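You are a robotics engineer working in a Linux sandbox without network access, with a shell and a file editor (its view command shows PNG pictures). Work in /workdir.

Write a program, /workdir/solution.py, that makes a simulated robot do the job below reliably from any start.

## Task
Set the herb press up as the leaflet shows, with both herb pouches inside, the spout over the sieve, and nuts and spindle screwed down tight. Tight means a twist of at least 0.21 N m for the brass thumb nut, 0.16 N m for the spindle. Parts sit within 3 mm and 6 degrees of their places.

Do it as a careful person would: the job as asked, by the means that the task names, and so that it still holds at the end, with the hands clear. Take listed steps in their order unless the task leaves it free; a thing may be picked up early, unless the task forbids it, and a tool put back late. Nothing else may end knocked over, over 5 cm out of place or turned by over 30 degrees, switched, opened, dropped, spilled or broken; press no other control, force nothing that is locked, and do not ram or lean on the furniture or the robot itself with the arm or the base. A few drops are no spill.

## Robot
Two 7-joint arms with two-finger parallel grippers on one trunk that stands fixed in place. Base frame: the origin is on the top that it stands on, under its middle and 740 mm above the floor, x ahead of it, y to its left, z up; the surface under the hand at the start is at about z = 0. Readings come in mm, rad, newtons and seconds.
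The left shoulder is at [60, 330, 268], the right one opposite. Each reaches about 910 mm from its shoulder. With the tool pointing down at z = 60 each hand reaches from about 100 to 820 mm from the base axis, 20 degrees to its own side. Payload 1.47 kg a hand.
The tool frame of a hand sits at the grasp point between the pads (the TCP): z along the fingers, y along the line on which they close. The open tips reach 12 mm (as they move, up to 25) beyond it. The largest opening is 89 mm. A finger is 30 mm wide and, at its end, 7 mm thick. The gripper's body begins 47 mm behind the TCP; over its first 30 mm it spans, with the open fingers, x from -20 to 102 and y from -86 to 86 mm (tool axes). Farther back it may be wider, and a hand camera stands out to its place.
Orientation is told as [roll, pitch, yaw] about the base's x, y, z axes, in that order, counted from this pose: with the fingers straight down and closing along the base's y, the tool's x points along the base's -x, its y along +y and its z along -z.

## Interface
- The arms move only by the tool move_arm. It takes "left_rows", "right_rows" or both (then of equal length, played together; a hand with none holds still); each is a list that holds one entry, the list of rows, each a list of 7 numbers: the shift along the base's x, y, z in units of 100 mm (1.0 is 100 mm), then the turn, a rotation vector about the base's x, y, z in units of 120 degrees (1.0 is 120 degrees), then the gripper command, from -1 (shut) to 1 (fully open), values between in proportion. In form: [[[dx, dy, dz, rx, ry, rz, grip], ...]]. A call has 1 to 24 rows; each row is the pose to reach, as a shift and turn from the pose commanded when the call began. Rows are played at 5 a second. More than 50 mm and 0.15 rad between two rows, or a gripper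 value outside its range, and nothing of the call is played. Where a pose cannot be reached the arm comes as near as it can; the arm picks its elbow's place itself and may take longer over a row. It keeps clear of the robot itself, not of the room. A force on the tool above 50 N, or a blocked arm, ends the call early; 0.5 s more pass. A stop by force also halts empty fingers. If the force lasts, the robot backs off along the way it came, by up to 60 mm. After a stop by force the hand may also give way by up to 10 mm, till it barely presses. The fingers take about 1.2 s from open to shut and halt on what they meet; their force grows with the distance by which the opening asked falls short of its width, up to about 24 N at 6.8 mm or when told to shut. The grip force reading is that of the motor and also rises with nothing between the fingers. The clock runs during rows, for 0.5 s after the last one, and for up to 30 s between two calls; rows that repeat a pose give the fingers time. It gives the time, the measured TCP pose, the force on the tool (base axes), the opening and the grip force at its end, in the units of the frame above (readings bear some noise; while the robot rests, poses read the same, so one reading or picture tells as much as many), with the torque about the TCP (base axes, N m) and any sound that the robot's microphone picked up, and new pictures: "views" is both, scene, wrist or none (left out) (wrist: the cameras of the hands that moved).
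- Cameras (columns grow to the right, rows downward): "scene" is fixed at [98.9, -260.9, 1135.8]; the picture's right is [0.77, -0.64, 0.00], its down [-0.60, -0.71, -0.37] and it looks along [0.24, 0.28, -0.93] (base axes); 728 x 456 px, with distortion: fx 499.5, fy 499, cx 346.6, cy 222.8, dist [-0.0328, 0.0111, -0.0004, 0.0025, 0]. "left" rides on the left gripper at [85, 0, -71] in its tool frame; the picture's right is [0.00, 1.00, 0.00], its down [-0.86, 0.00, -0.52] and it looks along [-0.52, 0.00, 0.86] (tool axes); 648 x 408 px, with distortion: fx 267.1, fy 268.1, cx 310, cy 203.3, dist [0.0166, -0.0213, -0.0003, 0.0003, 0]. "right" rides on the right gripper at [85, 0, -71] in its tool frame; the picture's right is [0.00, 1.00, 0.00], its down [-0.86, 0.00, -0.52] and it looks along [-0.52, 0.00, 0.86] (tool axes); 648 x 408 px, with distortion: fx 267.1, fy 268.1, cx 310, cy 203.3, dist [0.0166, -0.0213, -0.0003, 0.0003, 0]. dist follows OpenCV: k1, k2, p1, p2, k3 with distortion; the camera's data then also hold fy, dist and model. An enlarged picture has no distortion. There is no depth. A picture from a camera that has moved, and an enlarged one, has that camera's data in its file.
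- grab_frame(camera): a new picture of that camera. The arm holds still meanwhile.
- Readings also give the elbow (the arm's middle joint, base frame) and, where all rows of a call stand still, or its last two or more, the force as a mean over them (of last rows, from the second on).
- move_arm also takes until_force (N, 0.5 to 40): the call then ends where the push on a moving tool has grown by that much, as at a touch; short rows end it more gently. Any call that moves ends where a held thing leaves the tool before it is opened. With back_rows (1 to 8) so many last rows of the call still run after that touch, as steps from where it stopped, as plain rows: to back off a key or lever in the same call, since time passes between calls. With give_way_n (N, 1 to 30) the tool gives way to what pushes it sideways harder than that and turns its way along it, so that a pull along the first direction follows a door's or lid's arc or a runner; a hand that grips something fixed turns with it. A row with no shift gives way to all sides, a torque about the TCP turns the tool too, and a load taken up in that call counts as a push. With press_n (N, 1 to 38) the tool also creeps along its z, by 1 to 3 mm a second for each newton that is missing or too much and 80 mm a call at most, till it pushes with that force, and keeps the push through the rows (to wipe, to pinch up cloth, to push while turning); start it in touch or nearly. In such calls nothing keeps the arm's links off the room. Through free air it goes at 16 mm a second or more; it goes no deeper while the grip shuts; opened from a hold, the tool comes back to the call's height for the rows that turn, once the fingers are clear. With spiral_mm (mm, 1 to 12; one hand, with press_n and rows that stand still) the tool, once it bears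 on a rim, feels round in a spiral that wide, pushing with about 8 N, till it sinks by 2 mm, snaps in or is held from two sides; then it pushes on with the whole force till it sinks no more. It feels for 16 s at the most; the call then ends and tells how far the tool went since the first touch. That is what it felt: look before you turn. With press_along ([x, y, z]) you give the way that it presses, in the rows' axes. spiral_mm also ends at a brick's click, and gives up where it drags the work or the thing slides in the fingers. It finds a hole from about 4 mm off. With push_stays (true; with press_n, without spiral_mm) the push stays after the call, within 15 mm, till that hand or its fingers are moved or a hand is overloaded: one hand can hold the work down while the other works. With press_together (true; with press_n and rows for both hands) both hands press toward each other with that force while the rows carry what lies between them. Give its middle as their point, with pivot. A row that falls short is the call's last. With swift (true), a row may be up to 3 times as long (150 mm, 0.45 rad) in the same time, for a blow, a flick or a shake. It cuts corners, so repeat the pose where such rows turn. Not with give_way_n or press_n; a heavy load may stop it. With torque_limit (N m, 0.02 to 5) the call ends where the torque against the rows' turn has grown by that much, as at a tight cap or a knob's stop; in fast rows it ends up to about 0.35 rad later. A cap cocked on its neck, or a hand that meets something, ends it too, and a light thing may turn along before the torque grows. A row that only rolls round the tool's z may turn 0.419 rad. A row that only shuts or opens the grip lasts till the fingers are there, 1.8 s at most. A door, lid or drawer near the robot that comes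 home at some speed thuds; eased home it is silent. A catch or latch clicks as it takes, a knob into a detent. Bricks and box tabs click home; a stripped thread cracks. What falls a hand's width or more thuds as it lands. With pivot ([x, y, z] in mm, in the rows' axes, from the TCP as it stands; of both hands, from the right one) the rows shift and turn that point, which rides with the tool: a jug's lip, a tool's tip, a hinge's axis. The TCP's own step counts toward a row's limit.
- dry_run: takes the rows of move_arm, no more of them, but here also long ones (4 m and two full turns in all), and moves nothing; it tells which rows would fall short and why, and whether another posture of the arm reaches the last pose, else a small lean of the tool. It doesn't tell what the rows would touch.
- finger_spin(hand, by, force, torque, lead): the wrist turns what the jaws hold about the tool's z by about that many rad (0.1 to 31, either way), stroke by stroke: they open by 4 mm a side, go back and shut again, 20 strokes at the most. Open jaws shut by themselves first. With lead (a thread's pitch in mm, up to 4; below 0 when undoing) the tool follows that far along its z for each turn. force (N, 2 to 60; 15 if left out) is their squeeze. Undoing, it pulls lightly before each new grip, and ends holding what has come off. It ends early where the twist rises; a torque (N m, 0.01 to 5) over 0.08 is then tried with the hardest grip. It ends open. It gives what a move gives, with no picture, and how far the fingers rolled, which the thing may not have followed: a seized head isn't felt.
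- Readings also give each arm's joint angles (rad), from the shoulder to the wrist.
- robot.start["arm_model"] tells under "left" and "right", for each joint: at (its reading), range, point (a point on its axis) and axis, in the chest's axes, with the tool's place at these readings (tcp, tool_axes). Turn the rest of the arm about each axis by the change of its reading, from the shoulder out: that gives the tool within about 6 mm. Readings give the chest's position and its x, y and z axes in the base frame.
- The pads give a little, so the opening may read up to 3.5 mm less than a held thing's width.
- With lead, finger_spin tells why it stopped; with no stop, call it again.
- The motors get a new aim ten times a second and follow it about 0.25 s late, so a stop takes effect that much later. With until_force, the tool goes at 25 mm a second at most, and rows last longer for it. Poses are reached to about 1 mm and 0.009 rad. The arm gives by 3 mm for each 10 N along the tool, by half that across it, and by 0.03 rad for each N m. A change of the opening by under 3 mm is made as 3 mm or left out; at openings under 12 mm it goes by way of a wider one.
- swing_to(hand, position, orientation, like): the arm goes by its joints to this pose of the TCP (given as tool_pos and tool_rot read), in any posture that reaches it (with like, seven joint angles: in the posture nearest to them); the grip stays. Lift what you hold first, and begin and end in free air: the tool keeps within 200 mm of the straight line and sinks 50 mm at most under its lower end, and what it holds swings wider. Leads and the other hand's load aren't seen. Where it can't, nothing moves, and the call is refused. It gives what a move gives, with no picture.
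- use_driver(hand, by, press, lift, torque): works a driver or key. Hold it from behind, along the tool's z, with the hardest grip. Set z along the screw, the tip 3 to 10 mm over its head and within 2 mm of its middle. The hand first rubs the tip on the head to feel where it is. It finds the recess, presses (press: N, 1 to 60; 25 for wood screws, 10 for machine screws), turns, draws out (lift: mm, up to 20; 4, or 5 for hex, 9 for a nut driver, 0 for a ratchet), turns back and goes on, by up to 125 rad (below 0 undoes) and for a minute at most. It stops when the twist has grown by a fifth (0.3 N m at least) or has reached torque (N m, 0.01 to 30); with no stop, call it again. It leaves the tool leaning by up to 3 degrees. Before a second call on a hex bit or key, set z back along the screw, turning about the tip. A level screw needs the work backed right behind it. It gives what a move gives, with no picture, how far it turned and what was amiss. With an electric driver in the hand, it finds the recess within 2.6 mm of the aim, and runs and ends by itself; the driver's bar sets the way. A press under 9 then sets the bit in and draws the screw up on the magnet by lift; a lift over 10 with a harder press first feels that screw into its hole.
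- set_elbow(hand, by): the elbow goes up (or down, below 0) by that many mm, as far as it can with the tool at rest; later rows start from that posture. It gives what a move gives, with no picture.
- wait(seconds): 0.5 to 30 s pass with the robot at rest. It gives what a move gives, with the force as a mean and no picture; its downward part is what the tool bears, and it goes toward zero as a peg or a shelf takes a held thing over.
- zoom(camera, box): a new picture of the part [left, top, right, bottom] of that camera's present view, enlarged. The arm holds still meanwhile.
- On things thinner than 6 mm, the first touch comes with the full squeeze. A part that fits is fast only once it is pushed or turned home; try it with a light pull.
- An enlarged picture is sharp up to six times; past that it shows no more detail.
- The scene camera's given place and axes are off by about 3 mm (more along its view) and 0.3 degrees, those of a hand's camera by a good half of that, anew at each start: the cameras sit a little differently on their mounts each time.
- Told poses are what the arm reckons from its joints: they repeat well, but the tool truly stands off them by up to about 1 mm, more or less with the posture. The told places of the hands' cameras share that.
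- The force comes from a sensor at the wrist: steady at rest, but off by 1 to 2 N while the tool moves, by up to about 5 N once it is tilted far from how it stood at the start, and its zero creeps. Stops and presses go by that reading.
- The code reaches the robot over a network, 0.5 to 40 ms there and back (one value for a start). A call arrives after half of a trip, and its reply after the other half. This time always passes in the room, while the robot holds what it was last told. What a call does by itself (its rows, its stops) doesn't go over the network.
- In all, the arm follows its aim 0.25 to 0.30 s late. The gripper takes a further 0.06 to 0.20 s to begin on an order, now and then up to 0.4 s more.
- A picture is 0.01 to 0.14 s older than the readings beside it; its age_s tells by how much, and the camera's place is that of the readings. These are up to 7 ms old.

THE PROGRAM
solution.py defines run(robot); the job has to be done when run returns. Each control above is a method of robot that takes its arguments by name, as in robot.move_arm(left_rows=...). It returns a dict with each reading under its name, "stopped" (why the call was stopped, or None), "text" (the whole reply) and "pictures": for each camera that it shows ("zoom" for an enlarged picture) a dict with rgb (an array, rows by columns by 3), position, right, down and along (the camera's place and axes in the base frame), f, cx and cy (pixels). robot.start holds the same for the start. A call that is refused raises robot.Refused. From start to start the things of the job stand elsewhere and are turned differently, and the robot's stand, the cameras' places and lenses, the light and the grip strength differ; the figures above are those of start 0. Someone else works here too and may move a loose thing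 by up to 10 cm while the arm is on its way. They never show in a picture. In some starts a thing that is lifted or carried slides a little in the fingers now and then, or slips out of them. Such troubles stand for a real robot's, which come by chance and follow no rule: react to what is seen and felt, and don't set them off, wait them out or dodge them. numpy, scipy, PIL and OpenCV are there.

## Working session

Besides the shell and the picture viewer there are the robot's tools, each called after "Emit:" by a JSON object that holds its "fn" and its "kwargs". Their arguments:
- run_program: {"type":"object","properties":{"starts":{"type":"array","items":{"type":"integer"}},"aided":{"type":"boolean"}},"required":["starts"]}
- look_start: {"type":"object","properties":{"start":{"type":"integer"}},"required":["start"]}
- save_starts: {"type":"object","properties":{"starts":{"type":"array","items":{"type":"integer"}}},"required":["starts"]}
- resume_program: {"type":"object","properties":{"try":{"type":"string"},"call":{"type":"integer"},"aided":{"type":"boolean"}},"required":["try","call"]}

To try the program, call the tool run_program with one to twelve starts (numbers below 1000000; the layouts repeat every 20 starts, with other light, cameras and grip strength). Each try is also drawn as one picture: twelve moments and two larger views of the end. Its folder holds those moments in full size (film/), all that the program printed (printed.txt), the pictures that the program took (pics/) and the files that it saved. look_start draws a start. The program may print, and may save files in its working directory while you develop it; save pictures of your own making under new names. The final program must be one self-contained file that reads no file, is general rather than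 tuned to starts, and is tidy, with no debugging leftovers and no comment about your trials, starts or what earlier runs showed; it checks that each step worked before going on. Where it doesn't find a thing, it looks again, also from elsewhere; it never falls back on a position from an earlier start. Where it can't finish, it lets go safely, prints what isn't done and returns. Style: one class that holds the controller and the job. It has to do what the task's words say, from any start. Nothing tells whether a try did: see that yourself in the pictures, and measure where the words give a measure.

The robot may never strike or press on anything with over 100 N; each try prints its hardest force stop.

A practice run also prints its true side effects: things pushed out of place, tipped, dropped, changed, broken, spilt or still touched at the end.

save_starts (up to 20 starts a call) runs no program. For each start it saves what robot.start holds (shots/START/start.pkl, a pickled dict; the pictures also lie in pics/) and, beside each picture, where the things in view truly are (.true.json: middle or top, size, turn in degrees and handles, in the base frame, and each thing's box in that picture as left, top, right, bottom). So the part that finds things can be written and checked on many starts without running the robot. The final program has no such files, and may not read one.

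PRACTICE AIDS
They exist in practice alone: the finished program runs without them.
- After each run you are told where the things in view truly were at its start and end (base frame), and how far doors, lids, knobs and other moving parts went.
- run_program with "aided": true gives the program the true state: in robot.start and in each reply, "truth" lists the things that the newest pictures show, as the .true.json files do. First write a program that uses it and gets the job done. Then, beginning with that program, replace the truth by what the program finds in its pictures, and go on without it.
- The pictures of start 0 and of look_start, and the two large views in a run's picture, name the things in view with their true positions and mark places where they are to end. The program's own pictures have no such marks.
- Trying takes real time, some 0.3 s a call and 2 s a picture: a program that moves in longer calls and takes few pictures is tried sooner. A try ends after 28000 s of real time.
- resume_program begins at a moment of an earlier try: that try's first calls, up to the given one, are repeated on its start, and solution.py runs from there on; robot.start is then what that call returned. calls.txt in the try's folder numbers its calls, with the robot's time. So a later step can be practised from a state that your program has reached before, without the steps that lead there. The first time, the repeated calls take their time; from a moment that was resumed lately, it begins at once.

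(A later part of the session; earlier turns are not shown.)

```bash
cd /workdir && cat src/12_shapes.py src/14_steps.py
```

```text
def tipped(bounds, middle, tilt):
    """The place of a thing that rests on the bench tipped by the tilt, with its middle over the origin."""
    axes = turn([0, -tilt, 0]) @ yawed(np.pi / 2 if tilt else 0)
    return pose(axes, -(axes @ middle) * [1, 1, 0] - (bounds @ axes[2]).min() * UP) if tilt else np.eye(4)


def make_shape(solids, edges, sides=None, colour=None, patch=None, turns=0, tilts=(0,), perches=(), areas=(),
               middle=None, marks=None):
    """A thing's model, standing upright on the origin.

    solids hide and obstruct; edges, and the outlines of the round sides, are what pictures show of it;
    areas, if given, are points that look dark and points that look ribbed, each with what may cover them.
    Its colour shows along the patch. It looks the same after each whole turn / turns (0: after any turn).
    It can rest on the bench at the tilts (degrees, the usual one first), and on the wooden block at the perches.
    marks, if given, are edges that only one of its two faces has.
    """
    bounds = np.vstack([surface_points(solid, 10) for solid in solids])
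    middle = (bounds.min(0) + bounds.max(0)) / 2 if middle is None else middle
    return Rec(solids=solids, edges=edges, sides=[s for s in solids if s.round] if sides is None else sides,
               colour=np.array(colour, float), patch=patch, turns=turns, perches=perches, areas=areas, middle=middle,
               marks=marks, bounds=bounds, rests=[tipped(bounds, middle, tilt) for tilt in np.radians(tilts)])


# Lowest and highest brightness, redness and yellowness, against the bench.
GREY = (-0.5, -0.08, -0.13), (0.8, 0.04, 0.04)
WHITE = (-0.05, -0.06, -0.10), (1.2, 0.05, 0.04)
BLACK = (-2.5, -0.10, -0.16), (-0.68, 0.05, 0.04)
RED = (-1.1, 0.45, -0.15), (0.2, 1.6, 0.25)
OLIVE = (-0.65, 0.06, 0.20), (0.05, 0.13, 0.36)
BRASS = (-0.8, 0.10, 0.55), (0.7, 0.32, 1.3)
GREEN = (-1.0, -0.55, 0.02), (-0.1, -0.22, 0.20)

POST_Y, BEAKER_X = 68.0, -79.4
SPOUT = pose(turn([0, np.pi / 2 + 0.19, 0]), [46, 0, 10])
LUGS = [pose(yawed(np.pi / 6 + k * np.pi / 3), [0, 0, 0]) for k in range(6)]
LOBES = [cylinder(5, (71.5, 86.5), 20.8 * np.cos(k * np.pi / 3), 20.8 * np.sin(k * np.pi / 3)) for k in range(6)]
SHANK = cylinder(5.5, (2, 71.5))
BOARD = pose(turn([0, 0.484, 0]), [0, 0, 0])

# What to keep clear of, from the press: the back wall, the left wall, the display stand and its steps.
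ROOM = [box((353, 900), (-2000, 2000), (0, 2000)), box((-2000, 900), (600, 1200), (0, 2000)),
        box((-130, 110), (-1500, -488), (0, 22)), box((80, 110), (-1500, -488), (0, 90)),
        box((-130, 110), (-1500, -545), (0, 160))]

FIXTURES = {"leaflet": Rec(near=(150, -270, 0), reach=(60, 90, 0)), "block": Rec(near=(90, -290, 0), reach=(45, 45, 0))}


def raised(height):
    return pose(np.eye(3), height * UP)


SHAPES = {
    "frame": make_shape(
        [box((-110, 55), (-88, 88), (0, 12)), cylinder(47.3, (12, 64.5)), cylinder(52, (57, 69), bore=48),
         cylinder(27, (12, 18), x=BEAKER_X, bore=24),
         *(cylinder(radius, zs, y=y) for y in (POST_Y, -POST_Y) for radius, zs in ((8, (12, 165)), (3.8, (165, 190))))],
        [ring(52.1, 68.9), ring(48.4, 68.9), ring(47.2, 64.9), rectangle((-110, 55), (-88, 88), 12),
         ring(27, 17.8, x=BEAKER_X), ring(24.1, 17.6, x=BEAKER_X), ring(23.1, 14.1, x=BEAKER_X),
         *(ring(radius, z, y=y) for y in (POST_Y, -POST_Y) for radius, z in ((8, 165), (3, 190)))],
        sides=[cylinder(radius, zs, y=y) for y in (POST_Y, -POST_Y) for radius, zs in ((8, (30, 165)), (3.8, (167, 188)))],
        colour=GREEN, patch=ring(40, 64), turns=1),
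    "block": make_shape(
        [box((-20, 20), (-25, 125), (0, 30))],
        [ring(7, 30), *(rectangle((-20, 20), (-25, 125), z) for z in (0, 29.5)),
         *(line((x, y, 0), (x, y, 30)) for x in (-20, 20) for y in (-25, 125))]),
    "leaflet": make_shape(
        [box((0, 3), (-210, 210), (0, 300), BOARD), box((60, 200), (-210, 210), (0, 110))],
        [apply(BOARD, line((0, y0, z0), (0, y1, z1))) for y0, z0, y1, z1 in
         ((-210, 3.5, 0, 3.5), (0, 3.5, 210, 3.5), (-210, 3, -210, 150), (210, 3, 210, 150),
          (-84, 14, -84, 85), (-157, 14, -157, 85), (-84, 85, -157, 85))]),
    "beaker": make_shape(
        [cylinder(22, (0, 36), bore=19.3), cylinder(20, (0, 2.5))], [ring(22, 36), ring(19.3, 36), ring(22, 2), ring(20.6, 0)],
        sides=[cylinder(22, (0, 36))], colour=WHITE, patch=ring(20.6, 36), tilts=(0, 90, 180)),
    "sieve": make_shape(
        [cylinder(23.4, (9, 21), bore=20.8), cylinder(20.8, (9, 12), bore=15.4), cylinder(17.5, (0, 9))],
        [ring(23.4, 21), ring(20.8, 21), ring(23.4, 9.9), ring(15.4, 12), ring(17.2, 0), ring(15.8, 0)],
        sides=[cylinder(23.4, (9, 21))],
        colour=RED, patch=ring(22, 21), tilts=(0, 90, 180)),
    "pan": make_shape(
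        [cylinder(46, (0, 24), bore=43.25), cylinder(43.25, (0, 3)), cylinder(4, (0, 31), frame=SPOUT)],
        [ring(45.95, 24), ring(43.3, 24), ring(46, 0.5), ring(2.9, 9.3), apply(SPOUT, ring(4, 31)),
         *(apply(lug, rectangle((31, 34), (-3.5, 3.5), 8.2)) for lug in LUGS)],
        sides=[cylinder(46, (0, 24))] + 3 * [cylinder(4, (2, 31), frame=SPOUT)],
        colour=GREY, patch=ring(44.6, 24), turns=1),
    "disc": make_shape(
        [cylinder(24.5, (0, 9), bore=3.6)], [ring(24.4, 8.8), ring(24.45, 1), ring(3.6, 8.9)],
        colour=BLACK, patch=ring(21, 9), tilts=(0, 90, 180), marks=np.hstack([ring(r, 9) for r in (10.8, 15.8, 20.8)])),
    "sleeve": make_shape(
        [cylinder(29, (0, 62), bore=25.9)], [ring(29, 62), ring(25.9, 62), ring(29, 0.2)],
        colour=GREY, patch=ring(27.3, 62), tilts=(0, 90)),
    "pouch": make_shape(
        [cylinder(23.1, (2, 17.5))], [ring(22.9, 17.5), ring(22.9, 2)], colour=OLIVE, patch=ring(18, 20),
        tilts=(0, 90)),
    "plunger": make_shape(
        [cylinder(25, (0, 7.5)), cylinder(11, (7.5, 36))], [ring(25, 7.5), ring(25, 0.8), ring(10.3, 36)],
        colour=WHITE, patch=ring(20, 7.5), tilts=(0, 116.5, 180)),
    "crossbar": make_shape(
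        [box((-14, 14), (-85, 85), (0, 16))],
        [ring(12.1, 16), ring(6.35, 16), rectangle((-14, 14), (-85, 85), 16), rectangle((-14, 14), (-85, 85), 0),
         ring(4.5, 16, y=POST_Y), ring(4.5, 16, y=-POST_Y)],
        colour=GREEN, patch=ring(15, 16), turns=2),
    "nut": make_shape(
        [cylinder(14.7, (5, 16), bore=4.35), cylinder(9, (0, 5), bore=4.35)],
        [ring(14.35, 15.8), ring(14.7, 5.2), ring(4.35, 16), ring(9, 0)], marks=ring(9, 0),
        sides=[cylinder(14.7, (5, 15))], colour=BRASS, patch=ring(11, 16), tilts=(0, 90, 180), perches=(raised(30),)),
    "spindle": make_shape(
        [SHANK, cylinder(21.3, (71.5, 86.5)), *LOBES], [ring(23.4, 86.5, lobes=2.2), ring(23.6, 71.2, lobes=2.2)] + 2 * [ring(5.3, 1)],
        sides=[SHANK, *LOBES], colour=BLACK, patch=ring(11, 79), turns=1,
        areas=((np.vstack([ring(21.5, z, lobes=2)[0, ::2] for z in (71, 87)]), []),
               (line((0, 0, 0), (0, 0, 56))[0], [cylinder(23, (70, 88))])),
        tilts=(90, 180), perches=(raised(4),), middle=79 * UP),
}


def patch_of(kind, place):
    """Points at which a thing at that place shows its colour, whichever way it heads."""
    shape = SHAPES[kind]
    return apply(place, shape.patch[0] if abs(place[2, 2]) > 0.9 or shape.turns else ring(4, 0)[0] + shape.middle)


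def sightings(shot, kind, rest, spots, screens, most=4):
    """Where the picture shows something like this kind of thing, resting so on one of the spots."""
    shape, found, standing = SHAPES[kind], [], abs(rest[2, 2]) > 0.9
    patch = patch_of(kind, rest)
    patch, spots = patch[::len(patch) // 12], spots[in_view(shot, spots + patch.mean(0))]
    for points, least in ((patch[::3], 0.2), (patch, 0.5)):
        scores = colour_score(shot, shape, points + spots[:, None]) if len(spots) else np.zeros(0)
        spots, scores = spots[scores > least], scores[scores > least]
    if len(spots) and kind != "spindle":
        if standing:
            rim = shape.edges[0] if rest[2, 2] > 0 else min(shape.edges, key=lambda edge: edge[0, 0, 2])
            lines = edge_score(shot, apply(rest, rim[:, ::2]), spots, 1.2)
        else:
            around = apply(rest, shape.middle) + grid((27, 27, 0), 6)
            lines = 4 * sample(cv2.GaussianBlur(shot.areas[1], (0, 0), 3), project(shot, around + spots[:, None])).mean(1)
        spots, scores = spots[lines > 0.15], (scores + lines)[lines > 0.15]
    for _ in range(most):
        if not len(spots):
            break
        gaps = np.linalg.norm(spots - spots[scores.argmax()], axis=1)
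        spot = spots[(gaps < 22) & (scores > scores.max() - 0.12)].mean(0)
        spots, scores = spots[gaps > 30], scores[gaps > 30]
        if not in_view(shot, patch + spot, screens).any():
            continue
        near = [solid for solid in screens if hidden([solid], spot[None], shot.camera[:3, 3], 130)[0]]
        place, heads = shifted(rest, spot), shape.turns or not standing
        if heads:
            angles = np.arange(0, 2 * np.pi / (6 if standing and kind == "spindle" else heads), 0.09)
            reach = 12 if kind == "spindle" else 3 if standing else 21
            place = search(shot, shape, [pose(yawed(a), spot) @ rest for a in angles], (reach, reach, 0), 3,
                           near if shape.areas else ())
        place = search(shot, shape, [place], (6, 6, 0), 1.5, near)
        tilt = 0.1 if kind == "spindle" else 0.002
        place = fit([shot], shape, place, (5, 5, 0.7, tilt, tilt, 0.1 if heads else 1e-4), near)
        score, share = judge(shot, shape, place, near)
        tint = colour_score(shot, shape, patch_of(kind, place)[None])[0]
        if share > 0.5:
            found.append(Rec(kind=kind, place=place, eye=shot.camera[:3, 3],
                             score=score * min(1, 0.5 + 0.7 * tint) * (0.6 + 0.4 * share)))
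    return found


def overlaps(sighting, kind, place):
    """Whether the sighting lay inside a thing of that kind at that place, or mostly on it as its camera saw it."""
    rays = apply(sighting.place, SHAPES[sighting.kind].patch[0]) - sighting.eye
    ground = sighting.eye - rays * sighting.eye[2] / rays[:, 2:]
    solids = [Rec(**{**vars(solid), "bore": 0}) for solid in placed(place, SHAPES[kind].solids)]
    middle = apply(sighting.place, SHAPES[sighting.kind].middle) * [1, 1, 0] + (place[2, 3] + 3) * UP
    return hidden(solids, ground, sighting.eye, 3).mean() > 0.5 or min(distance_to(s, middle) for s in solids) < 5


def kind_of(name):
    return name.split()[0]




def at(x, y, z, yaw=0.0):
    return pose(yawed(yaw), (x, y, z))


def twists(count):
    return [at(0, 0, 0, 2 * np.pi * k / count) for k in range(count)]


# How parts are held: the width between the fingers, how far over the part's foot their tips stay, by how much
# they open to let go, and in how many ways round its axis the part is the same to them.
HOLDS = {kind: Rec(width=width, tip=tip, release=release, twists=twists(count))
         for kind, (width, tip, release, count) in {
             "beaker": (44, 17, 11, 18), "sieve": (46.8, 10.5, 11, 18), "pan": (5, 10, 11, 1),
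             "disc": (49, 4, 4.5, 18), "sleeve": (58, 38, 11, 18), "pouch": (46.2, 9, 11, 18),
             "plunger": (22, 19, 11, 18), "crossbar": (28, 2.5, 11, 2), "nut": (29.4, 4.5, 11, 18),
             "spindle": (46, 71, 14, 6)}.items()}


# Where a part can be gripped when it does not stand: heights on its axis, each with the part's width there.
WAISTS = {"beaker": ((18, 44), (9, 44), (27, 44)), "sieve": ((15, 46.8), (11.5, 46.8)), "disc": ((4.5, 49), (1, 49), (7, 49)),
          "sleeve": ((31, 58), (45, 58), (17, 58)), "pouch": ((10, 46.2),), "plunger": ((25, 22), (31, 22), (4, 50)),
          "nut": ((10.5, 29.4), (7.5, 29.4), (13.5, 29.4)), "spindle": ((79, 50), (49, 11))}


def upright_grasps(kind, tilts=(0.0,)):
    """Grasps on a part that stands upright, with the tool leaning by the tilts about the closing line."""
    hold, grasps = HOLDS[kind], []
    if kind == "pan":
        spots = [at(0, 0, 0, a) @ at(0, side, 0) for a in np.arange(0, 6.2, np.pi / 8) for side in (44, -44)]
        spots = [spot for spot in spots if spot[0, 3] < 30]
    else:
        spots = [at(0, 0, 0, np.pi / 2 if kind == "crossbar" else 0)]
    for spot, tilt in itertools.product(spots, tilts):
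        corner = 0 if kind == "pan" else np.clip(45 * tilt, -9, 9)     # leaning fingers grip near their lower corner
        edge = pose(turn([0, tilt, 0]), (hold.tip + (15 - abs(corner)) * abs(np.sin(tilt))) * UP)
        tool = spot @ edge @ pose(DOWNWARD, (-corner, 0, tip_reach(hold.width)))
        grasps.append(Rec(tool=tool, width=hold.width, cost=6 * abs(tilt)))
    return grasps


def slant_grasp(height, width, slant, cost, depth=10.0, corner=0.0):
    """A grasp across a round part, the fingers pointing by the slant away from its foot.

    That height of the part's axis lies so deep between the pads, and so far from their middle toward a corner.
    """
    tool = pose(turn([0, slant, 0]), height * UP) @ pose(DOWNWARD, (0, 0, 0)) @ at(-corner, 0, depth - tip_reach(width))
    return Rec(tool=tool, width=width, cost=cost)


@functools.cache
def turning_grasps(kind):
    """All slanting grasps that leave a part free of the hand's body; the less firm, the higher their cost."""
    grasps = []
    for (rank, (height, width)), (depth, corner) in itertools.product(
            enumerate(WAISTS[kind]), ((10, 0), (8, 7), (8, -7), (5, 10), (5, -10))):
        for slant in np.radians(np.arange(-170, 180, 10)):
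            grasp = slant_grasp(height, width, slant, 0.5 * rank + 0.02 * corner ** 2, depth, corner)
            points = apply(grasp.tool, np.vstack(hand_points(round(width + 6))))
            if min(distance_to(solid, points).min() for solid in SHAPES[kind].solids) > 2:
                grasps.append(grasp)
    return grasps


def grasps_between(kind, place, rest):
    """For each width of the part, the best grasps with which it can be taken as it lies and laid down in that rest."""
    ends = [[end @ twist for twist in twists_of(kind, end)[:2]] for end in (place, rest)]

    def cost(grasp):
        tools = [[way @ grasp.tool for way in end] for end in ends]
        return grasp.cost + sum(min([(np.pi - lean(tool)) ** 2 for tool in end if from_above(tool, grasp.width)],
                                    default=np.inf) for end in tools)

    grasps = sorted((grasp for grasp in turning_grasps(kind) if cost(grasp) < np.inf), key=cost)
    return [[grasp for grasp in grasps if grasp.width == width][:10] for width in dict.fromkeys(g.width for g in grasps)]


def landings(kind):
    """The ways to lay a part down, the nearest to its usual one first. From a lean it settles upright."""
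    shape = SHAPES[kind]
    leans = {"spindle": (), "disc": ((0.3, 4), (1.2, 20))}.get(kind, ((0.3, 4),))
    return (shape.rests[:1] + [shifted(tipped(shape.bounds, shape.middle, tilt), gap * UP) for tilt, gap in leans]
            + [shifted(rest, 4 * UP) for rest in shape.rests[1:]])


def twists_of(kind, place):
    """The turns about its axis in which a part can be gripped: a lying one only with the fingers side by side."""
    if abs(place[2, 2]) > 0.98:
        return HOLDS[kind].twists
    return [at(0, 0, 0, np.arctan2(place[2, 1], place[2, 0]) + half) for half in (0, np.pi)]


KNOB_GRASPS = [slant_grasp(*WAISTS["spindle"][0], side * slant, rank)
               for rank, slant in enumerate((0.8, 1.0, 0.6, 1.2)) for side in (1, -1)]


def make_step(seat, mouth, slack, support, ways=18, drop=0.0, aside=0.0, base="frame", thread=None):
    """Where a part goes, from the base, in so many ways round its axis.

    Its foot meets the support at the height of the mouth. It is let go drop over its seat, or up to slack higher.
    While its seat is sighted it waits aside by so much.
    """
    return Rec(seat=seat, seats=[seat @ twist for twist in twists(ways)], depth=mouth - seat[2, 3] - drop,
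               slack=slack, support=support, drop=drop, aside=aside, base=base, thread=thread)


# A thread's pitch, the twist to tighten it with, and from what height over its seat the part may begin to bear.
NUT_THREAD = Rec(pitch=1.25, torque=0.28, bears=0.8)
SPINDLE_THREAD = Rec(pitch=4.0, torque=0.23, bears=3.0)

# Sideways shifts with which a part is tried on its seat.
PECKS = [np.zeros(3)] + [yawed(k * np.pi / 3)[0] for k in (0, 3, 1, 4, 2, 5)]
HOVER = 24.0
STEPS = {
    "beaker": make_step(at(BEAKER_X, 0, 14.5), 18, 1.8, "frame", aside=-15),
    "sieve": make_step(at(BEAKER_X, 0, 41), 50.5, 3, "beaker", aside=-15),
    "pan": make_step(at(0, 0, 65.8, np.pi), 69, 1.8, "frame", ways=1),
    "disc": make_step(at(0, 0, 69.2), 75.5, 1.8, "pan", drop=2.6),
    "sleeve": make_step(at(0, 0, 70.3), 78.5, 2.5, "disc"),
    "pouch 1": make_step(at(0, 0, 78.6), 132.3, 2, "sleeve", drop=47),
    "pouch 2": make_step(at(0, 0, 98.6), 132.3, 2, "sleeve", drop=27),
    "plunger": make_step(at(0, 0, 118.6), 132.3, 5, "sleeve"),
    "crossbar": make_step(at(0, 0, 165), 190, 2.5, "frame", ways=2, aside=45),
    "nut 1": make_step(at(0, -POST_Y, 181), 190, 3, "frame", drop=7, thread=NUT_THREAD),
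    "nut 2": make_step(at(0, POST_Y, 181), 190, 3, "frame", drop=7, thread=NUT_THREAD),
    "spindle": make_step(at(0, 0, 156), 183, 6, "crossbar", drop=21, thread=SPINDLE_THREAD),
}
INTO_HOLE = make_step(at(0, 0, 4), 30, 8, "block", base="block")
```

```bash
cd /workdir && cat src/20_arm.py
```

```text
class HerbPress:
    """Assembles the herb press with whichever arm suits each step."""

    def __init__(self, robot):
        self.robot = robot
        self.reading = robot.start
        self.chains = {hand: self.zero_chain(hand) for hand in HANDS}
        self.grip = {hand: 1.0 for hand in HANDS}
        self.mount = {hand: np.eye(4) for hand in HANDS}
        self.load = {hand: None for hand in HANDS}
        self.aim = {hand: self.tool(hand) for hand in HANDS}
        self.lens = {hand: Rec(seat=np.linalg.inv(self.tool(hand)) @ camera_pose(picture), focal=picture["f"],
                               centre=np.array([picture["cx"], picture["cy"]]),
                               size=np.array(picture["rgb"].shape[1::-1]))
                     for hand, picture in robot.start["pictures"].items() if hand in HANDS}
        self.places = {}
        self.last_seen = {}
        self.in_press = []
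        self.held = None
        self.solids = {"mast": [cylinder(48, (0, 90), x=-5), box((-110, 78), (-26, 26), (70, 125)),
                                cylinder(24, (0, 640), frame=pose(turn([0, -0.253, 0]), [-6, 0, 110])),
                                box((-210, -50), (-90, 90), (690, 900))]}
        self.rng = np.random.default_rng(0)

    # ------------------------------------------------------------------ arm model

    def zero_chain(self, hand):
        """The arm's joint axes, tool and covering balls with all joints at zero."""
        model = self.robot.start["arm_model"][hand]
        points = np.array(model["point"], float) + self.robot.start["chest position"]
        axes = np.array(model["axis"], float)
        axes /= np.linalg.norm(axes, axis=1, keepdims=True)
        tool = pose(Rotation.from_matrix(np.array(model["tool_axes"]).T).as_matrix(),
                    np.add(model["tcp"], self.robot.start["chest position"]))
        for i, angle in enumerate(model["at"]):
            back = turn(-angle * axes[i])
            undo = pose(back, points[i] - back @ points[i])
            points[i:], axes[i:], tool = apply(undo, points[i:]), axes[i:] @ back.T, undo @ tool
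        mirror = [1, -1 if hand == "left" else 1, 1]
        return Rec(points=points, axes=axes, tool=tool, limits=np.array(model["range"], float),
                   balls=points[0] + ARM_BALLS[:, 1:4] * mirror, sense=np.sign(axes[6] @ tool[:3, 2]))

    def links(self, hand, joints):
        """For each row of joint angles the poses of base and links; the last one is the tool's."""
        chain = self.chains[hand]
        poses = np.tile(np.eye(4), (len(joints), 9, 1, 1))
        for i in range(7):
            step = np.tile(np.eye(4), (len(joints), 1, 1))
            step[:, :3, :3] = turn(joints[:, i:i + 1] * chain.axes[i])
            step[:, :3, 3] = chain.points[i] - step[:, :3, :3] @ chain.points[i]
            poses[:, i + 1] = poses[:, i] @ step
        poses[:, 8] = poses[:, 7] @ chain.tool
        return poses

    def solve(self, hand, targets, seeds, keep_swivel=True):
        """Joint angles for tool poses, and which of them are reached well inside the joints' ranges."""
        chain, joints = self.chains[hand], np.array(seeds, float)
        for _ in range(30):
            poses = self.links(hand, joints)
            error = np.hstack([(targets[:, :3, 3] - poses[:, 8, :3, 3]) / 300,
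                               turn_between(poses[:, 8, :3, :3], targets[:, :3, :3])])
            reached = np.abs(error).max(1) < 3e-4
            if reached.all():
                break
            axes = np.einsum("nkij,kj->nki", poses[:, :7, :3, :3], chain.axes)
            points = np.einsum("nkij,kj->nki", poses[:, :7, :3, :3], chain.points) + poses[:, :7, :3, 3]
            rates = np.concatenate([np.cross(axes, poses[:, 8:, :3, 3] - points) / 300, axes], 2)
            if keep_swivel:
                rates[:, 2] = 0
            normal = np.swapaxes(rates, 1, 2) @ rates + 1e-3 * np.eye(6)
            step = (rates @ np.linalg.solve(normal, error[..., None]))[..., 0]
            joints += step / np.maximum(1, np.abs(step).max(1, keepdims=True) / 0.5)
        joints = (joints + np.pi) % (2 * np.pi) - np.pi
        inside = ((joints > chain.limits[:, 0] + 0.07) & (joints < chain.limits[:, 1] - 0.07)).all(1)
        return joints, reached & inside & (joints[:, 3] > 0.62)

    def postures(self, hand, targets, swivels):
        """Elbow-up postures for each tool pose and each angle of the upper arm's roll joint."""
        chain = self.chains[hand]
        targets = np.repeat(targets, len(swivels), 0)
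        wrist = targets[:, :3, 3] - 247 * targets[:, :3, 2] - chain.points[0]
        bearing = np.arctan2(wrist[:, 1], wrist[:, 0])
        heading = np.arctan2(-targets[:, 0, 1], targets[:, 1, 1])
        seeds = np.tile([0, -0.2, 0, 2.0, 0, 1.3, 0], (len(targets), 1))
        seeds[:, 2] = np.tile(swivels, len(targets) // len(swivels))
        seeds[:, 0] = bearing * chain.axes[0, 2] - seeds[:, 2]
        seeds[:, 6] = (bearing - heading) * chain.axes[0, 2] - np.pi
        return self.solve(hand, targets, seeds)

    def ball_centres(self, hand, poses):
        links = poses[:, ARM_BALLS[:, 0].astype(int)]
        return np.einsum("nkij,kj->nki", links[..., :3, :3], self.chains[hand].balls) + links[..., :3, 3]

    def outline(self, hand, joints):
        """Centres and radii of balls that cover arm and hand, for each row of joint angles."""
        poses = self.links(hand, joints)
        centres = HAND_BALLS[:, :3] @ np.swapaxes(poses[:, 8, :3, :3], 1, 2) + poses[:, 8:, :3, 3]
        return (np.concatenate([self.ball_centres(hand, poses), centres], 1),
                np.concatenate([ARM_BALLS[:, 4], HAND_BALLS[:, 3]]))

    def cloud(self, tools, opening, load):
        """Points all over hand and load for each tool pose; those of the finger ends come first."""
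        local = np.vstack(hand_points(round(opening)) + [surface_points(solid, 14) for solid in load or []])
        return local @ np.swapaxes(tools[:, :3, :3], 1, 2) + tools[:, None, :3, 3]

    def clearance(self, hand, joints, opening, load=None, ignore=(), alone=False):
        """For each row of joint angles, how far arm, hand and load stay from all that is known.

        With alone, only the other arm's column and shoulder count, for the rest of it can make way.
        """
        if len(joints) > 200:
            return np.concatenate([self.clearance(hand, part, opening, load, ignore, alone)
                                   for part in np.array_split(joints, len(joints) // 200 + 1)])
        poses = self.links(hand, joints)
        balls, radii = self.ball_centres(hand, poses), ARM_BALLS[:, 4] + ARM_MARGIN
        points = self.cloud(poses[:, 8], opening, load)
        first = sum(map(len, hand_points(round(opening))[:4])) if "bench" in ignore else 0
        least = np.minimum((balls[:, 4:, 2] - radii[4:]).min(1), points[:, first:, 2].min(1))
        for name, solids in self.solids.items():
            for solid in solids if name not in ignore else []:
                least = np.minimum(least, (distance_to(solid, balls[:, 4:]) - radii[4:]).min(1))
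                near = distance_to(solid, poses[:, 8, :3, 3]) < 230
                least[near] = np.minimum(least[near], distance_to(solid, points[near]).min(1))
        if alone:
            centres, sizes = self.chains[OTHER[hand]].points[0] + PARKED_BALLS[:, :3], PARKED_BALLS[:, 3]
        else:
            (centres,), sizes = self.outline(OTHER[hand], self.joints(OTHER[hand])[None])
        return np.min([least, ball_gap(points[:, ::4], 0, balls[:, :9], radii[:9]),
                       ball_gap(balls[:, 17:], radii[17:], balls[:, :7], ARM_BALLS[:7, 4]),
                       ball_gap(balls, radii, centres, sizes + ARM_MARGIN),
                       ball_gap(points[:, ::4], 0, centres, sizes + ARM_MARGIN)], axis=0)

    def rate(self, hand, routes, opening, load=None, ignore=(), alone=False):
        """The best posture for each route (a row of tool poses): its joints all along, its clearance and its cost."""
        routes, count = np.array(routes), len(SWIVELS)
        joints, valid = self.postures(hand, routes[:, 0], SWIVELS)
        index, track = np.nonzero(valid)[0] // count, joints[valid][:, None]
        for step in range(1, routes.shape[1]):
            if len(index):
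                joints, valid = self.solve(hand, routes[index, step], track[:, -1], keep_swivel=False)
                index, track = index[valid], np.concatenate([track, joints[:, None]], 1)[valid]
        if not len(index):
            return []
        gaps = self.clearance(hand, track.reshape(-1, 7), opening, load, ignore, alone).reshape(len(index), -1)
        costs = (np.maximum(0, 1 - gaps / 22) ** 2).max(1) * 12 + (np.maximum(0, 1 - gaps / 45) ** 2).mean(1) * 2
        costs += 0.3 * np.abs(track[:, 0, 2]) + 0.12 * np.abs(track[:, 0] - self.joints(hand)).sum(1)
        spare = np.minimum(track - self.chains[hand].limits[:, 0], self.chains[hand].limits[:, 1] - track)
        costs += 4 * np.maximum(0, 1 - spare / 0.25).max((1, 2))
        costs += self.rng.uniform(0, 0.3, len(costs))
        best = [min(np.nonzero(index == i)[0], key=costs.__getitem__) for i in np.unique(index)]
        options = [Rec(hand=hand, index=index[i], route=routes[index[i]], joints=track[i], gap=gaps[i].min(),
                       cost=costs[i]) for i in best]
        return sorted((option for option in options if option.gap > 2), key=lambda option: option.cost)

    # ------------------------------------------------------------------ motion

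    def call(self, name, **arguments):
        try:
            reply = getattr(self.robot, name)(**arguments)
        except self.robot.Refused as refusal:
            raise RuntimeError(f"{name} was refused: {refusal}") from refusal
        self.trace("  call", name, reply) if reply.get("stopped") else None
        if "t" in reply and "left_tool_pos" in reply:
            self.reading = reply
        return reply

    def joints(self, hand):
        return np.array(self.reading[hand + "_joint angles"], float)

    def tool(self, hand):
        axes = Rotation.from_euler("xyz", self.reading[hand + "_tool_rot"]).as_matrix() @ DOWNWARD
        return pose(axes, self.reading[hand + "_tool_pos"])

    def opening(self, hand):
        return self.reading[hand + "_grip_width"]

    def force(self, hand):
        return np.array(self.reading[hand + "_ft_force"], float)

    def play(self, hand, steps, **options):
        """Play (shift, rotation vector) steps with the present grip. False if something stopped them."""
        rows = [[*map(float, np.divide(shift, 100)), *map(float, np.divide(spin, 2 * np.pi / 3)), self.grip[hand]]
                for shift, spin in steps]
        stopped = self.call("move_arm", **{hand + "_rows": [rows]}, **options)["stopped"]
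        shift, spin = steps[-1]
        aim = pose(turn(spin) @ self.aim[hand][:3, :3], self.aim[hand][:3, 3] + shift)
        astray = np.linalg.norm(aim[:3, 3] - self.tool(hand)[:3, 3]) > 6
        self.aim[hand] = self.tool(hand) if stopped or astray or "press_n" in options else aim
        return not stopped

    def nudge(self, hand, shift, spin=(0, 0, 0), step=25.0, swing=0.12, **options):
        """Move the tool along a straight line, by step mm and swing rad a row if the call has rows enough."""
        shift, spin = np.asarray(shift, float), np.asarray(spin, float)
        count = int(np.ceil(np.clip(max(np.linalg.norm(shift) / step, np.linalg.norm(spin) / swing), 1, 23)))
        shares = [(k + 1) / count for k in range(count)] + [1.0]
        return self.play(hand, [(shift * share, spin * share) for share in shares], **options)

    def wrist(self, hand):
        """How far the wrist has rolled about the tool's z, in the sense that tightens."""
        return self.joints(hand)[6] * self.chains[hand].sense

    def roll(self, hand, angle, pitch=0.0, **options):
        """Roll the tool about its z, following a thread of that pitch. False if something stopped it."""
        half = self.aim[hand][:3, 2] * angle / 2
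        return all(self.nudge(hand, half * pitch / (2 * np.pi), half, swing=0.36, **options) for _ in range(2))

    def glide(self, hand, target, **options):
        aim = self.aim[hand]
        return self.nudge(hand, target[:3, 3] - aim[:3, 3], turn_between(aim[:3, :3], target[:3, :3]), **options)

    def set_opening(self, hand, opening):
        self.grip[hand] = float(np.clip(2 * opening / FULL_OPENING - 1, -1, 1))
        self.nudge(hand, (0, 0, 0))

    def find_way(self, hand, goal):
        """Joint-space waypoints to the goal: straight, else over the top, else by a detour."""
        start, opening, load = self.joints(hand), self.opening(hand), self.load[hand]

        def measure(joints):
            """Clearance, height of the lowest point over the travel floor, and where the hand is, seen from above."""
            lowest = self.cloud(self.links(hand, joints)[:, 8], opening, load)[..., 2].min(1)
            return (self.clearance(hand, joints, opening, load), lowest - TRAVEL_FLOOR,
                    self.outline(hand, joints)[0][:, -len(HAND_BALLS):, :2])

        def clear(margin, *stops):
            """Whether the way keeps the margin. Near tight ends it need only widen as the hand moves aside."""
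            for first, last in zip(stops, stops[1:]):
                gaps, heights, spots = measure(np.linspace(first, last, int(np.abs(last - first).max() / 0.035) + 2))
                aside = np.linalg.norm(spots[:, None] - end_spots, axis=3).max(2)
                needed = np.maximum(end_gaps + 0.15 * aside, np.minimum(end_gaps + aside, 5)).min(1) - 2
                if (gaps < np.minimum(needed, margin)).any() or \
                        (heights < np.minimum((end_heights + aside).min(1) - 2, 18)).any():
                    return False
            return True

        end_gaps, end_heights, end_spots = measure(np.array([start, goal]))
        require(end_gaps[1] > 0, f"the {hand} arm has no room where it is to go")
        if clear(18, start, goal):
            return [goal]
        ends, limits = self.links(hand, np.array([start, goal]))[:, 8], self.chains[hand].limits
        for margin, detours in ((18, 0), (18, 40), (10, 0), (6, 120)):
            for height in (140, 190, 240, 290, 350, 420):
                lifted = ends.copy()
                lifted[:, 2, 3] = np.maximum(lifted[:, 2, 3], height)
                (first, last), valid = self.solve(hand, lifted, [start, goal])
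                first, last = (first if valid[0] else start), (last if valid[1] else goal)
                if not clear(margin, last, goal):
                    continue
                if load and not detours:        # a load stays low for as long as it can
                    vias = start + np.outer((0.7, 0.5, 0.3), last - start)
                    low = self.links(hand, vias)[:, 8]
                    low[:, 2, 3] = ends[0, 2, 3]
                    vias, valid = self.solve(hand, low, vias)
                    for via in vias[valid]:
                        if clear(margin, start, via, last):
                            return [via, last, goal]
                if not clear(margin, start, first):
                    continue
                if not detours and clear(margin, first, last):
                    return [first, last, goal]
                vias = (first + last) / 2 + self.rng.normal(size=(detours + 1, 7)) * [.4, .4, .4, .4, .2, .3, .6]
                vias = np.clip(vias, limits[:, 0] + 0.12, limits[:, 1] - 0.12)
                vias = vias[self.clearance(hand, vias, opening, load) > margin]
                for via in sorted(vias, key=lambda q: np.abs(2 * q - first - last).sum())[:detours // 8]:
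                    if clear(margin, first, via, last):
                        return [first, via, last, goal]
        raise RuntimeError(f"the {hand} arm finds no clear way")

    def carry(self, hand, joints):
        """Follow the way to a near posture at a gentle pace, so that a load that slips is not flung."""
        def steps(count):
            tools = self.links(hand, np.linspace(self.joints(hand), joints, count + 1))[:, 8]
            return np.stack([(tools - self.aim[hand])[:, :3, 3], turn_between(self.aim[hand][:3, :3], tools[:, :3, :3])], 1)

        count = int(np.ceil((np.linalg.norm(np.diff(steps(20), axis=0), axis=2) * 20 / [24, 0.13]).max()))
        if count > 18:
            self.carry(hand, (self.joints(hand) + joints) / 2)
            return self.carry(hand, joints)
        require(self.play(hand, steps(count)[1:]), f"the {hand} arm was stopped on its way")

    def travel(self, hand, goal):
        """Swing to a posture along a checked way."""
        for waypoint in self.find_way(hand, goal):
            start = self.joints(hand)
            change = np.abs(waypoint - start)
            count = int(np.ceil(max(change[:6].max() / 0.7, change[6] / 2.0))) if change.max() > 0.01 else 0
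            for k in range(count):
                joints = start + (waypoint - start) * (k + 1) / count
                if self.load[hand]:
                    self.carry(hand, joints)
                    if np.abs(self.joints(hand) - joints).max() < 0.08:
                        continue
                tool = self.links(hand, joints[None])[0, 8]
                angles = Rotation.from_matrix(tool[:3, :3] @ DOWNWARD).as_euler("xyz")
                stopped = self.call("swing_to", hand=hand, position=tool[:3, 3].tolist(),
                                    orientation=angles.tolist(), like=joints.tolist())["stopped"]
                self.aim[hand] = self.tool(hand) if stopped else tool
                require(not stopped, f"the {hand} arm was stopped on its way")

    def make_way(self, hand, postures):
        """Park the other arm clear of the hand's way through these postures, unless it is clear already."""
        other, stops = OTHER[hand], np.vstack([self.joints(hand), postures])
        way = np.vstack([np.linspace(start, end, 6) for start, end in zip(stops, stops[1:])])
        centres, radii = self.outline(hand, way)
        swivel, tilt, bearing, bend = self.rng.uniform((-1.4, -0.8, -1.6, 0.9), (1.4, 0.4, 1.0, 2.4), (500, 4)).T
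        now = self.joints(other)
        joints = np.column_stack([bearing - swivel, tilt, swivel, bend, 0 * tilt, np.pi - tilt - bend, now[6] + 0 * tilt])
        joints = np.vstack([now, joints[self.clearance(other, joints, self.opening(other)) > 22]])
        balls, sizes = self.outline(other, joints)
        gaps = np.min([ball_gap(balls[:, 4:], sizes[4:], some, radii) for some in centres], axis=0)
        costs = 12 * np.abs(joints - now).sum(1) - np.minimum(gaps, 110) + 0.3 * np.maximum(0, 300 - balls[:, -2, 2])
        for i in np.argsort(costs)[:8] if gaps[0] < 70 else ():
            try:
                return self.travel(other, joints[i])
            except RuntimeError:
                continue

    def go(self, hand, postures):
        """Clear the way for all the postures and swing to the first."""
        self.make_way(hand, postures)
        self.travel(hand, postures[0])
```

```bash
cd /workdir && cat src/30_survey.py src/40_sight.py
```

```text
    # ------------------------------------------------------------------ looking

    def note(self, name, place):
        self.places[name], self.last_seen[name] = place, apply(place, SHAPES[kind_of(name)].middle)
        self.solids[name] = placed(place, SHAPES[kind_of(name)].solids)

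    def forget(self, name):
        self.places.pop(name, None)
        self.solids.pop(name, None)

    def screens(self, *but):
        """All known solids but those of the named things."""
        return [solid for name, solids in self.solids.items() if name not in but for solid in solids]

    def snap(self, hand, window):
        """A shot of that window of the hand camera's view."""
        picture = self.call("zoom", camera=hand, box=[round(float(v)) for v in window])["pictures"]["zoom"]
        shot = make_shot(picture, self.mount[hand])
        shot.hand, shot.tool = hand, shot.told @ np.linalg.inv(self.lens[hand].seat)
        shot.screens = placed(shot.tool, hand_solids(self.opening(hand))[:-2])
        self.keep("snap", shot, picture)
        return shot

    def look(self, hand, points, margin=14):
        """A shot that is filled by the points, with a margin in mm."""
        lens = self.lens[hand]
        view = Rec(camera=self.tool(hand) @ lens.seat, focal=lens.focal, centre=lens.centre)
        pixels = project(view, (points[:, None] + margin * np.vstack([np.eye(3), -np.eye(3)])).reshape(-1, 3))
        low, high = pixels.min(0).clip(0, lens.size), pixels.max(0).clip(0, lens.size)
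        finest = lens.focal / np.linalg.norm(points.mean(0) - view.camera[:3, 3]) / 3.5     # 3.5 pixels a mm
        size = lens.size * np.clip(((high - low) / lens.size).max(), min(max(finest, 0.25), 1), 1)
        corner = ((low + high - size) / 2).clip(0, lens.size - size)
        return self.snap(hand, [*corner, *(corner + size)])

    def overview(self, hand, y, near, jitter=0.0):
        """Two wide shots from high above, of the bench near the robot or of its far part."""
        x, z, pitch = (320, 350, 0.55) if near else (360, 380, 0.0)
        origin = np.array([x, y, z]) + jitter * self.rng.uniform(-1, 1, 3) * [1, 1, 0]
        routes = [[pose(yawed(a) @ turn([0, pitch, 0]) @ DOWNWARD, origin)] for a in np.linspace(-0.45, 0.45, 7)]
        self.solids["anything"] = [box((100, 700), (-700, 700), (0, 165))]
        options = self.rate(hand, routes, self.opening(hand), alone=True)
        try:
            require(options, "no posture")
            self.go(hand, options[0].joints)
        except RuntimeError:
            return []
        finally:
            del self.solids["anything"]
        width, height = self.lens[hand].size
        return [self.snap(hand, [left * width, 0, (left + 0.57) * width, 0.64 * height]) for left in (0, 0.43)]

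    def overviews(self, jitter=0.0):
        sides = {"right": -230, "left": self.places["frame"][1, 3] + 270}
        return [shot for near in (False, True) for hand in sides for shot in self.overview(hand, sides[hand], near, jitter)]

    def find(self, shots, names, least=0.5, lost=None):
        """Find the named things in the shots, the surest first. Gives the names that are still missing.

        Things of the lost kind may have tumbled.
        """
        for name in names:
            self.forget(name)
        screens, bench = self.screens(), grid((380, 720, 0), 3) + [380, 40, 0]
        block = bench[distance_to(self.solids["block"][0], bench) < 1] if "block" in self.solids else bench[:0]
        for solid in screens:
            bench = bench[distance_to(solid, bench + 5 * UP) > 10]
        found = [sighting for kind in dict.fromkeys(map(kind_of, names))
                 for rests, spots in ((SHAPES[kind].rests[:None if kind == lost else 1], bench), (SHAPES[kind].perches, block))
                 for rest in rests for shot in shots for sighting in sightings(shot, kind, rest, spots, screens)]
        missing = list(names)
        while found := [s for s in found if s.score > least and s.kind in map(kind_of, missing)]:
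            best = max(found, key=lambda sighting: sighting.score)
            name = next(name for name in missing if kind_of(name) == best.kind)
            self.note(name, best.place)
            self.trace("found", name, self.last_seen[name], round(np.degrees(lean(best.place))), round(best.score, 2))
            missing.remove(name)
            found = [s for s in found if s is not best and not overlaps(s, best.kind, best.place)]
        return missing

    def find_fixture(self, shots, kind):
        """Find the leaflet or the block, which stand to the right of the press. False if no shot shows it."""
        shape, screens, results = SHAPES[kind], self.screens(kind), []
        guess = apply(self.places["frame"], FIXTURES[kind].near)
        for shot in shots:
            if in_view(shot, guess[None]).all():
                place = search(shot, shape, [pose(yawed(a), guess) for a in np.arange(-0.14, 0.15, 0.02)],
                               FIXTURES[kind].reach, 3, screens)
                place = fit([shot], shape, place, (4, 4, 0.5, 0.002, 0.002, 0.03), screens)
                score, share = judge(shot, shape, place, screens)
                results.append((score * min(1, 2 * share), place))
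        score, place = max(results, key=lambda result: result[0], default=(0, None))
        if score > 0.5:
            self.trace("found", kind, place[:3, 3], round(score, 2))
            self.note(kind, place)
        return score > 0.5

    def calibrate(self, hand):
        """Learn the camera's seat on the hand from shots of the frame with the wrist rolled three ways."""
        frame, shape, screens = self.places["frame"], SHAPES["frame"], self.screens("frame")
        routes = [[frame @ pose(yawed(a) @ DOWNWARD, (-15, 0, 250))] for a in np.arange(0, 6.2, 0.8)]
        options = self.rate(hand, routes, self.opening(hand), alone=True)
        require(options, f"the {hand} arm cannot reach the press")
        joints, shots = options[0].joints[0].copy(), []
        for roll in np.array([2.1, 0, -2.1]) * np.copysign(1, self.joints(hand)[6]):
            joints[6] = roll
            self.go(hand, joints[None])
            shots.append(self.look(hand, apply(frame, shape.bounds[shape.bounds[:, 2] < 70]), 4))
        guesses = [shifted(frame, z * UP) for z in np.arange(-9, 10, 1.5)]
        seen = [fit([shot], shape, search(shot, shape, guesses, (12, 12, 0), 1.5, screens),
                    (3, 3, 3, 0.01, 0.01, 0.02), screens) for shot in shots]
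        rates = np.vstack([np.hstack([np.eye(3)[:, :2], -shot.camera[:3, :3]]) for shot in shots])
        x, y, *offset = np.linalg.lstsq(rates, np.concatenate([place[:3, 3] for place in seen]), rcond=None)[0]
        frame = pose(yawed(np.mean([heading(place) for place in seen])), (x, y, 0))
        for shot in shots:
            shot.camera = shot.camera @ pose(np.eye(3), offset)
        for _ in range(2):
            frame = fit(shots, shape, frame, (3, 3, 0.2, 0.002, 0.002, 0.01), screens, (2, 2, 2, 0.005, 0.005, 0.005))
        scores = [judge(shot, shape, frame, screens)[0] for shot in shots]
        self.trace("calibrated", hand, frame[:3, 3], turn_between(np.eye(3), frame[:3, :3]) * 57.3, np.round(scores, 2))
        [self.keep("calib", shot, [("frame", frame)]) for shot in shots]
        require(np.mean(scores) > 0.6, f"the {hand} camera does not make out the frame")
        self.mount[hand] = np.linalg.inv(shots[0].told) @ shots[0].camera
        self.trace("mount", self.mount[hand][:3, 3], turn_between(np.eye(3), self.mount[hand][:3, :3]) * 57.3)
        self.note("frame", pose(yawed(heading(frame)), frame[:3, 3] * [1, 1, 0]))

    def survey(self):
        """Find the press and what stands round it, calibrate both cameras on it, and find the parts."""
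        shots = []
        self.solids["room"] = [box((-2000, 2000), (480, 1200), (0, 2000))]
        for hand, y in (("right", -230), ("right", -60), ("left", 200)):
            shots += self.overview(hand, y, near=False)
            if not self.find(shots[-2:], ["frame"], 0.55):
                break
        require("frame" in self.places, "the press frame was not found")
        self.solids["room"] = placed(self.places["frame"], ROOM)
        shots += self.overview("right", -230, near=True)
        for near in (False, True):
            shots += self.overview("left", self.places["frame"][1, 3] + 270, near)
        for kind in FIXTURES:
            found = self.find_fixture(shots, kind) or self.find_fixture(self.overviews(60), kind)
            require(found, f"the {kind} was not found")
        for hand in HANDS:
            self.persist(self.calibrate, hand)
        for shot in shots:
            shot.camera = shot.told @ self.mount[shot.hand]
        self.find_fixture(shots, "block")
        if self.find(shots, list(STEPS)):
            self.find(shots + self.overviews(70), list(STEPS))

    # ------------------------------------------------------------------ close looks

    def sight(self, shot, name, guesses, reach, spread, screens, pivot=None):
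        """The place of a thing that the shot shows near one of the guesses, and how well it shows there."""
        shape = SHAPES[kind_of(name)]
        place = search(shot, shape, guesses, (reach, reach, 0), reach / 7, screens)
        spread = (*spread[:5], spread[5] if shape.turns or abs(place[2, 2]) < 0.98 else 1e-4)
        place = fit([shot], shape, place, spread, screens, pivot=pivot)
        self.keep("sight", shot, [(name, place)])
        return place, judge(shot, shape, place, screens)[0]

    def sight_base(self, shot, base, screens):
        """Where the shot shows the frame or the block. What is in the press is noted as moving with the frame."""
        known = self.places[base]
        seen, score = self.sight(shot, base, [known], 3.5 if base == "frame" else 7, (1.5, 1.5, 0.7, 0.002, 0.002, 0.01),
                                 screens + self.screens(base))
        self.trace("  ", base, seen[:3, 3] - known[:3, 3], round(score, 2))
        if score < 0.5:
            return known
        moved = at(*seen[:2, 3], 0, heading(seen)) @ np.linalg.inv(known)
        for name in [base] + (self.in_press if base == "frame" else []):
            self.note(name, moved @ self.places[name])
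        return seen

    def sight_part(self, shot, name):
        """Where the shot shows a loose part that was known before, or None."""
        known, screens = self.places[name], self.screens(name)
        if lean(known) > 0.2:
            middle = at(*apply(known, SHAPES[kind_of(name)].middle))
            rolls, tilt = ((0, -0.26, 0.26, 0.52), 0.1) if name == "spindle" else ((0,), 0.01)
            guesses = [middle @ at(0, 0, 0, yaw) @ np.linalg.inv(middle) @ known @ at(0, 0, 0, roll)
                       for yaw in np.arange(-0.12, 0.13, 0.04) for roll in rolls]
            place, score = self.sight(shot, name, guesses, 7, (3, 3, 1.5, tilt, tilt, 0.1), screens)
        elif name == "spindle":
            hole = apply(self.sight_base(shot, "block", []), 17 * UP)
            guesses = [at(*hole[:2], 4, heading(known) + a) for a in np.arange(-0.5, 0.55, 0.1)]
            place = search(shot, SHAPES[name], guesses, (8, 8, 0), 1, screens)
            slant = turn(np.cross(UP, place[:3, 3] - hole) / 66)
            guess = pose(slant, hole - slant @ hole) @ at(*hole[:2], 4, heading(place))
            place, score = self.sight(shot, name, [guess], 0.7, (0.4, 0.4, 0.7, 0.05, 0.05, 0.1), screens, hole)
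        else:
            tilt = 0.05 if lean(known) > 0.03 else 0.003
            place, score = self.sight(shot, name, [known], 8.4, (3, 3, 1, tilt, tilt, 0.06), screens)
        self.trace("   seen", place[:3, 3], place[:3, 3] - known[:3, 3], round(lean(place), 3), round(score, 2))
        return place if score > 0.5 else None

    def sight_load(self, shot):
        """Where the shot shows the held part: as it was gripped, unless it has slid or swung in the fingers."""
        held, spread = self.held, (1.5, 1.5, 1.2, 0.03, 0.03, 0.03)
        rolls = np.arange(-0.5, 0.55, 0.1) if held.name == "spindle" else [0]
        place, score = self.sight(shot, held.name, [shot.tool @ held.place @ at(0, 0, 0, a) for a in rolls], 2.1, spread, [])
        pads = shot.tool @ raised(12)
        slid = [shifted(pads @ pose(turn([0, swing, 0]), (0, 0, 0)) @ np.linalg.inv(pads) @ place, -sunk * UP)
                for swing in np.arange(-0.3, 0.31, 0.05) for sunk in range(-3, 13, 3)]
        other, other_score = self.sight(shot, held.name, slid, 5.6, spread, [])
        self.trace("   alternative", round(score, 2), round(other_score, 2), (other - place)[:3, 3]) if other_score > score + 0.03 else None
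        if other_score > score + 0.1:
            place, score = other, other_score
        change = np.linalg.inv(shot.tool) @ place
        self.trace("   load", change[:3, 3] - held.place[:3, 3], turn_between(held.place[:3, :3], change[:3, :3]) * 57.3, round(score, 2))
        require(score > 0.42, "it does not show in the fingers")
        held.place = change
        self.load[held.hand] = placed(change, SHAPES[kind_of(held.name)].solids)
        return place

    def seat_of(self, name):
        """A part's place in the press, centred on the part that takes it."""
        step = STEPS[name]
        seat = self.places["frame"] @ step.seat
        if step.support in self.in_press:
            seat[:2, 3] = self.places[step.support][:2, 3]
        return seat

    def sight_seated(self, hand, name, heights, reach, spread):
        """Look for a part at these heights over its seat and note it there. False if it does not show."""
        shape = SHAPES[kind_of(name)]
        self.note(name, self.seat_of(name))
        shot = self.look(hand, np.vstack([apply(self.places[name] @ raised(z), shape.bounds) for z in heights]
                                         + [apply(self.places["frame"], ring(50, 65)[0])]), 8)
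        error = raised(self.sight_base(shot, "frame", [])[2, 3])
        seat, screens = error @ self.seat_of(name), self.screens(name)
        if kind_of(name) == "pouch":
            top = apply(seat, shape.patch[0])
            yellow = sample(shot.colour, project(shot, top)[None])[0, in_view(shot, top, screens), 2] > 0.14
            self.trace("   seated", name, yellow.sum(), len(yellow))
            return len(yellow) > 10 and yellow.mean() > 0.8
        rolls = np.arange(0, 1, 0.13) if name == "spindle" else [0]
        seen, score = self.sight(shot, name, [seat @ at(0, 0, z, a) for z in heights for a in rolls], reach, spread, screens)
        self.note(name, np.linalg.inv(error) @ seen)
        self.trace("   seated", name, self.off_seat(name)[:3, 3], turn_between(np.eye(3), self.off_seat(name)[:3, :3]) * 57.3, round(score, 2))
        return score > 0.42

    def sight_screwed(self, hand, name):
        """How high a part stands over its seat on its thread."""
        heights = np.arange(-4 * STEPS[name].thread.bears, STEPS[name].drop + 6, 1.5)
        for attempt in range(3):
            hand = self.hover_seat(name) if attempt else hand
            if self.sight_seated(hand, name, heights, 0.7, (0.4, 0.4, 2, 0.02, 0.02, 0.1)):
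                return self.off_seat(name)[2, 3]
        return None

    def off_seat(self, name):
        return np.linalg.inv(self.places["frame"] @ STEPS[name].seat) @ self.places[name]

    def hover(self, spot, heights):
        """Bring whichever hand suits over a spot. Gives that hand."""
        routes = [[pose(yawed(a) @ turn([0, tilt, 0]) @ DOWNWARD, (*spot[:2], z))]
                  for a in np.arange(0, 6.2, 0.5) for z in heights for tilt in (0, 0.3)]
        options = [option for hand in HANDS for option in self.rate(hand, routes, self.opening(hand), alone=True)[:1]]
        require(options, "no arm reaches over it")
        option = min(options, key=lambda option: option.cost)
        self.go(option.hand, option.joints)
        return option.hand

    def hover_seat(self, name):
        seat = self.seat_of(name)[:3, 3]
        return self.hover(seat + self.rng.uniform(-25, 25, 3), (max(seat[2] + 130, 240),))

    def find_below(self, name):
        """Look for a part, however it lies, from over the spot where it was last seen. False if it does not show."""
        kind, spot = kind_of(name), self.last_seen.pop(name) * [1, 1, 0]
        shape, hand = SHAPES[kind], self.hover(spot, (240, 290))
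        if self.find([self.look(hand, spot[None], 150)], [name], lost=kind):
            return False
        shot = self.look(hand, self.last_seen[name][None], 65)
        if self.find([shot], [name], lost=kind):
            return False
        place = self.places[name]
        if shape.marks is not None and abs(place[2, 2]) > 0.9 and self.last_seen[name][2] < 20:
            faces = [at(*place[:2, 3], 0) @ shape.rests[i] for i in (0, -1)]
            plain, marked = sorted(faces, key=lambda face: apply(face, shape.marks)[0, 0, 2])
            score = edge_score(shot, apply(marked, shape.marks), grid((2.5, 2.5, 0), 0.5)).max()
            self.trace("   marks", round(score, 2))
            self.note(name, marked if score > 0.4 else plain)
        return True

    def look_for(self, name):
        """Find a part again: from over the spot where it was, else all over the bench."""
        loose = [other for other in STEPS if other not in self.in_press]
        for jitter in (0, 20, 90):
            if jitter:
                self.find(self.overviews(jitter), loose, lost=kind_of(name))
            if name in self.last_seen and self.find_below(name):
                return
        raise RuntimeError("it was not found")
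```

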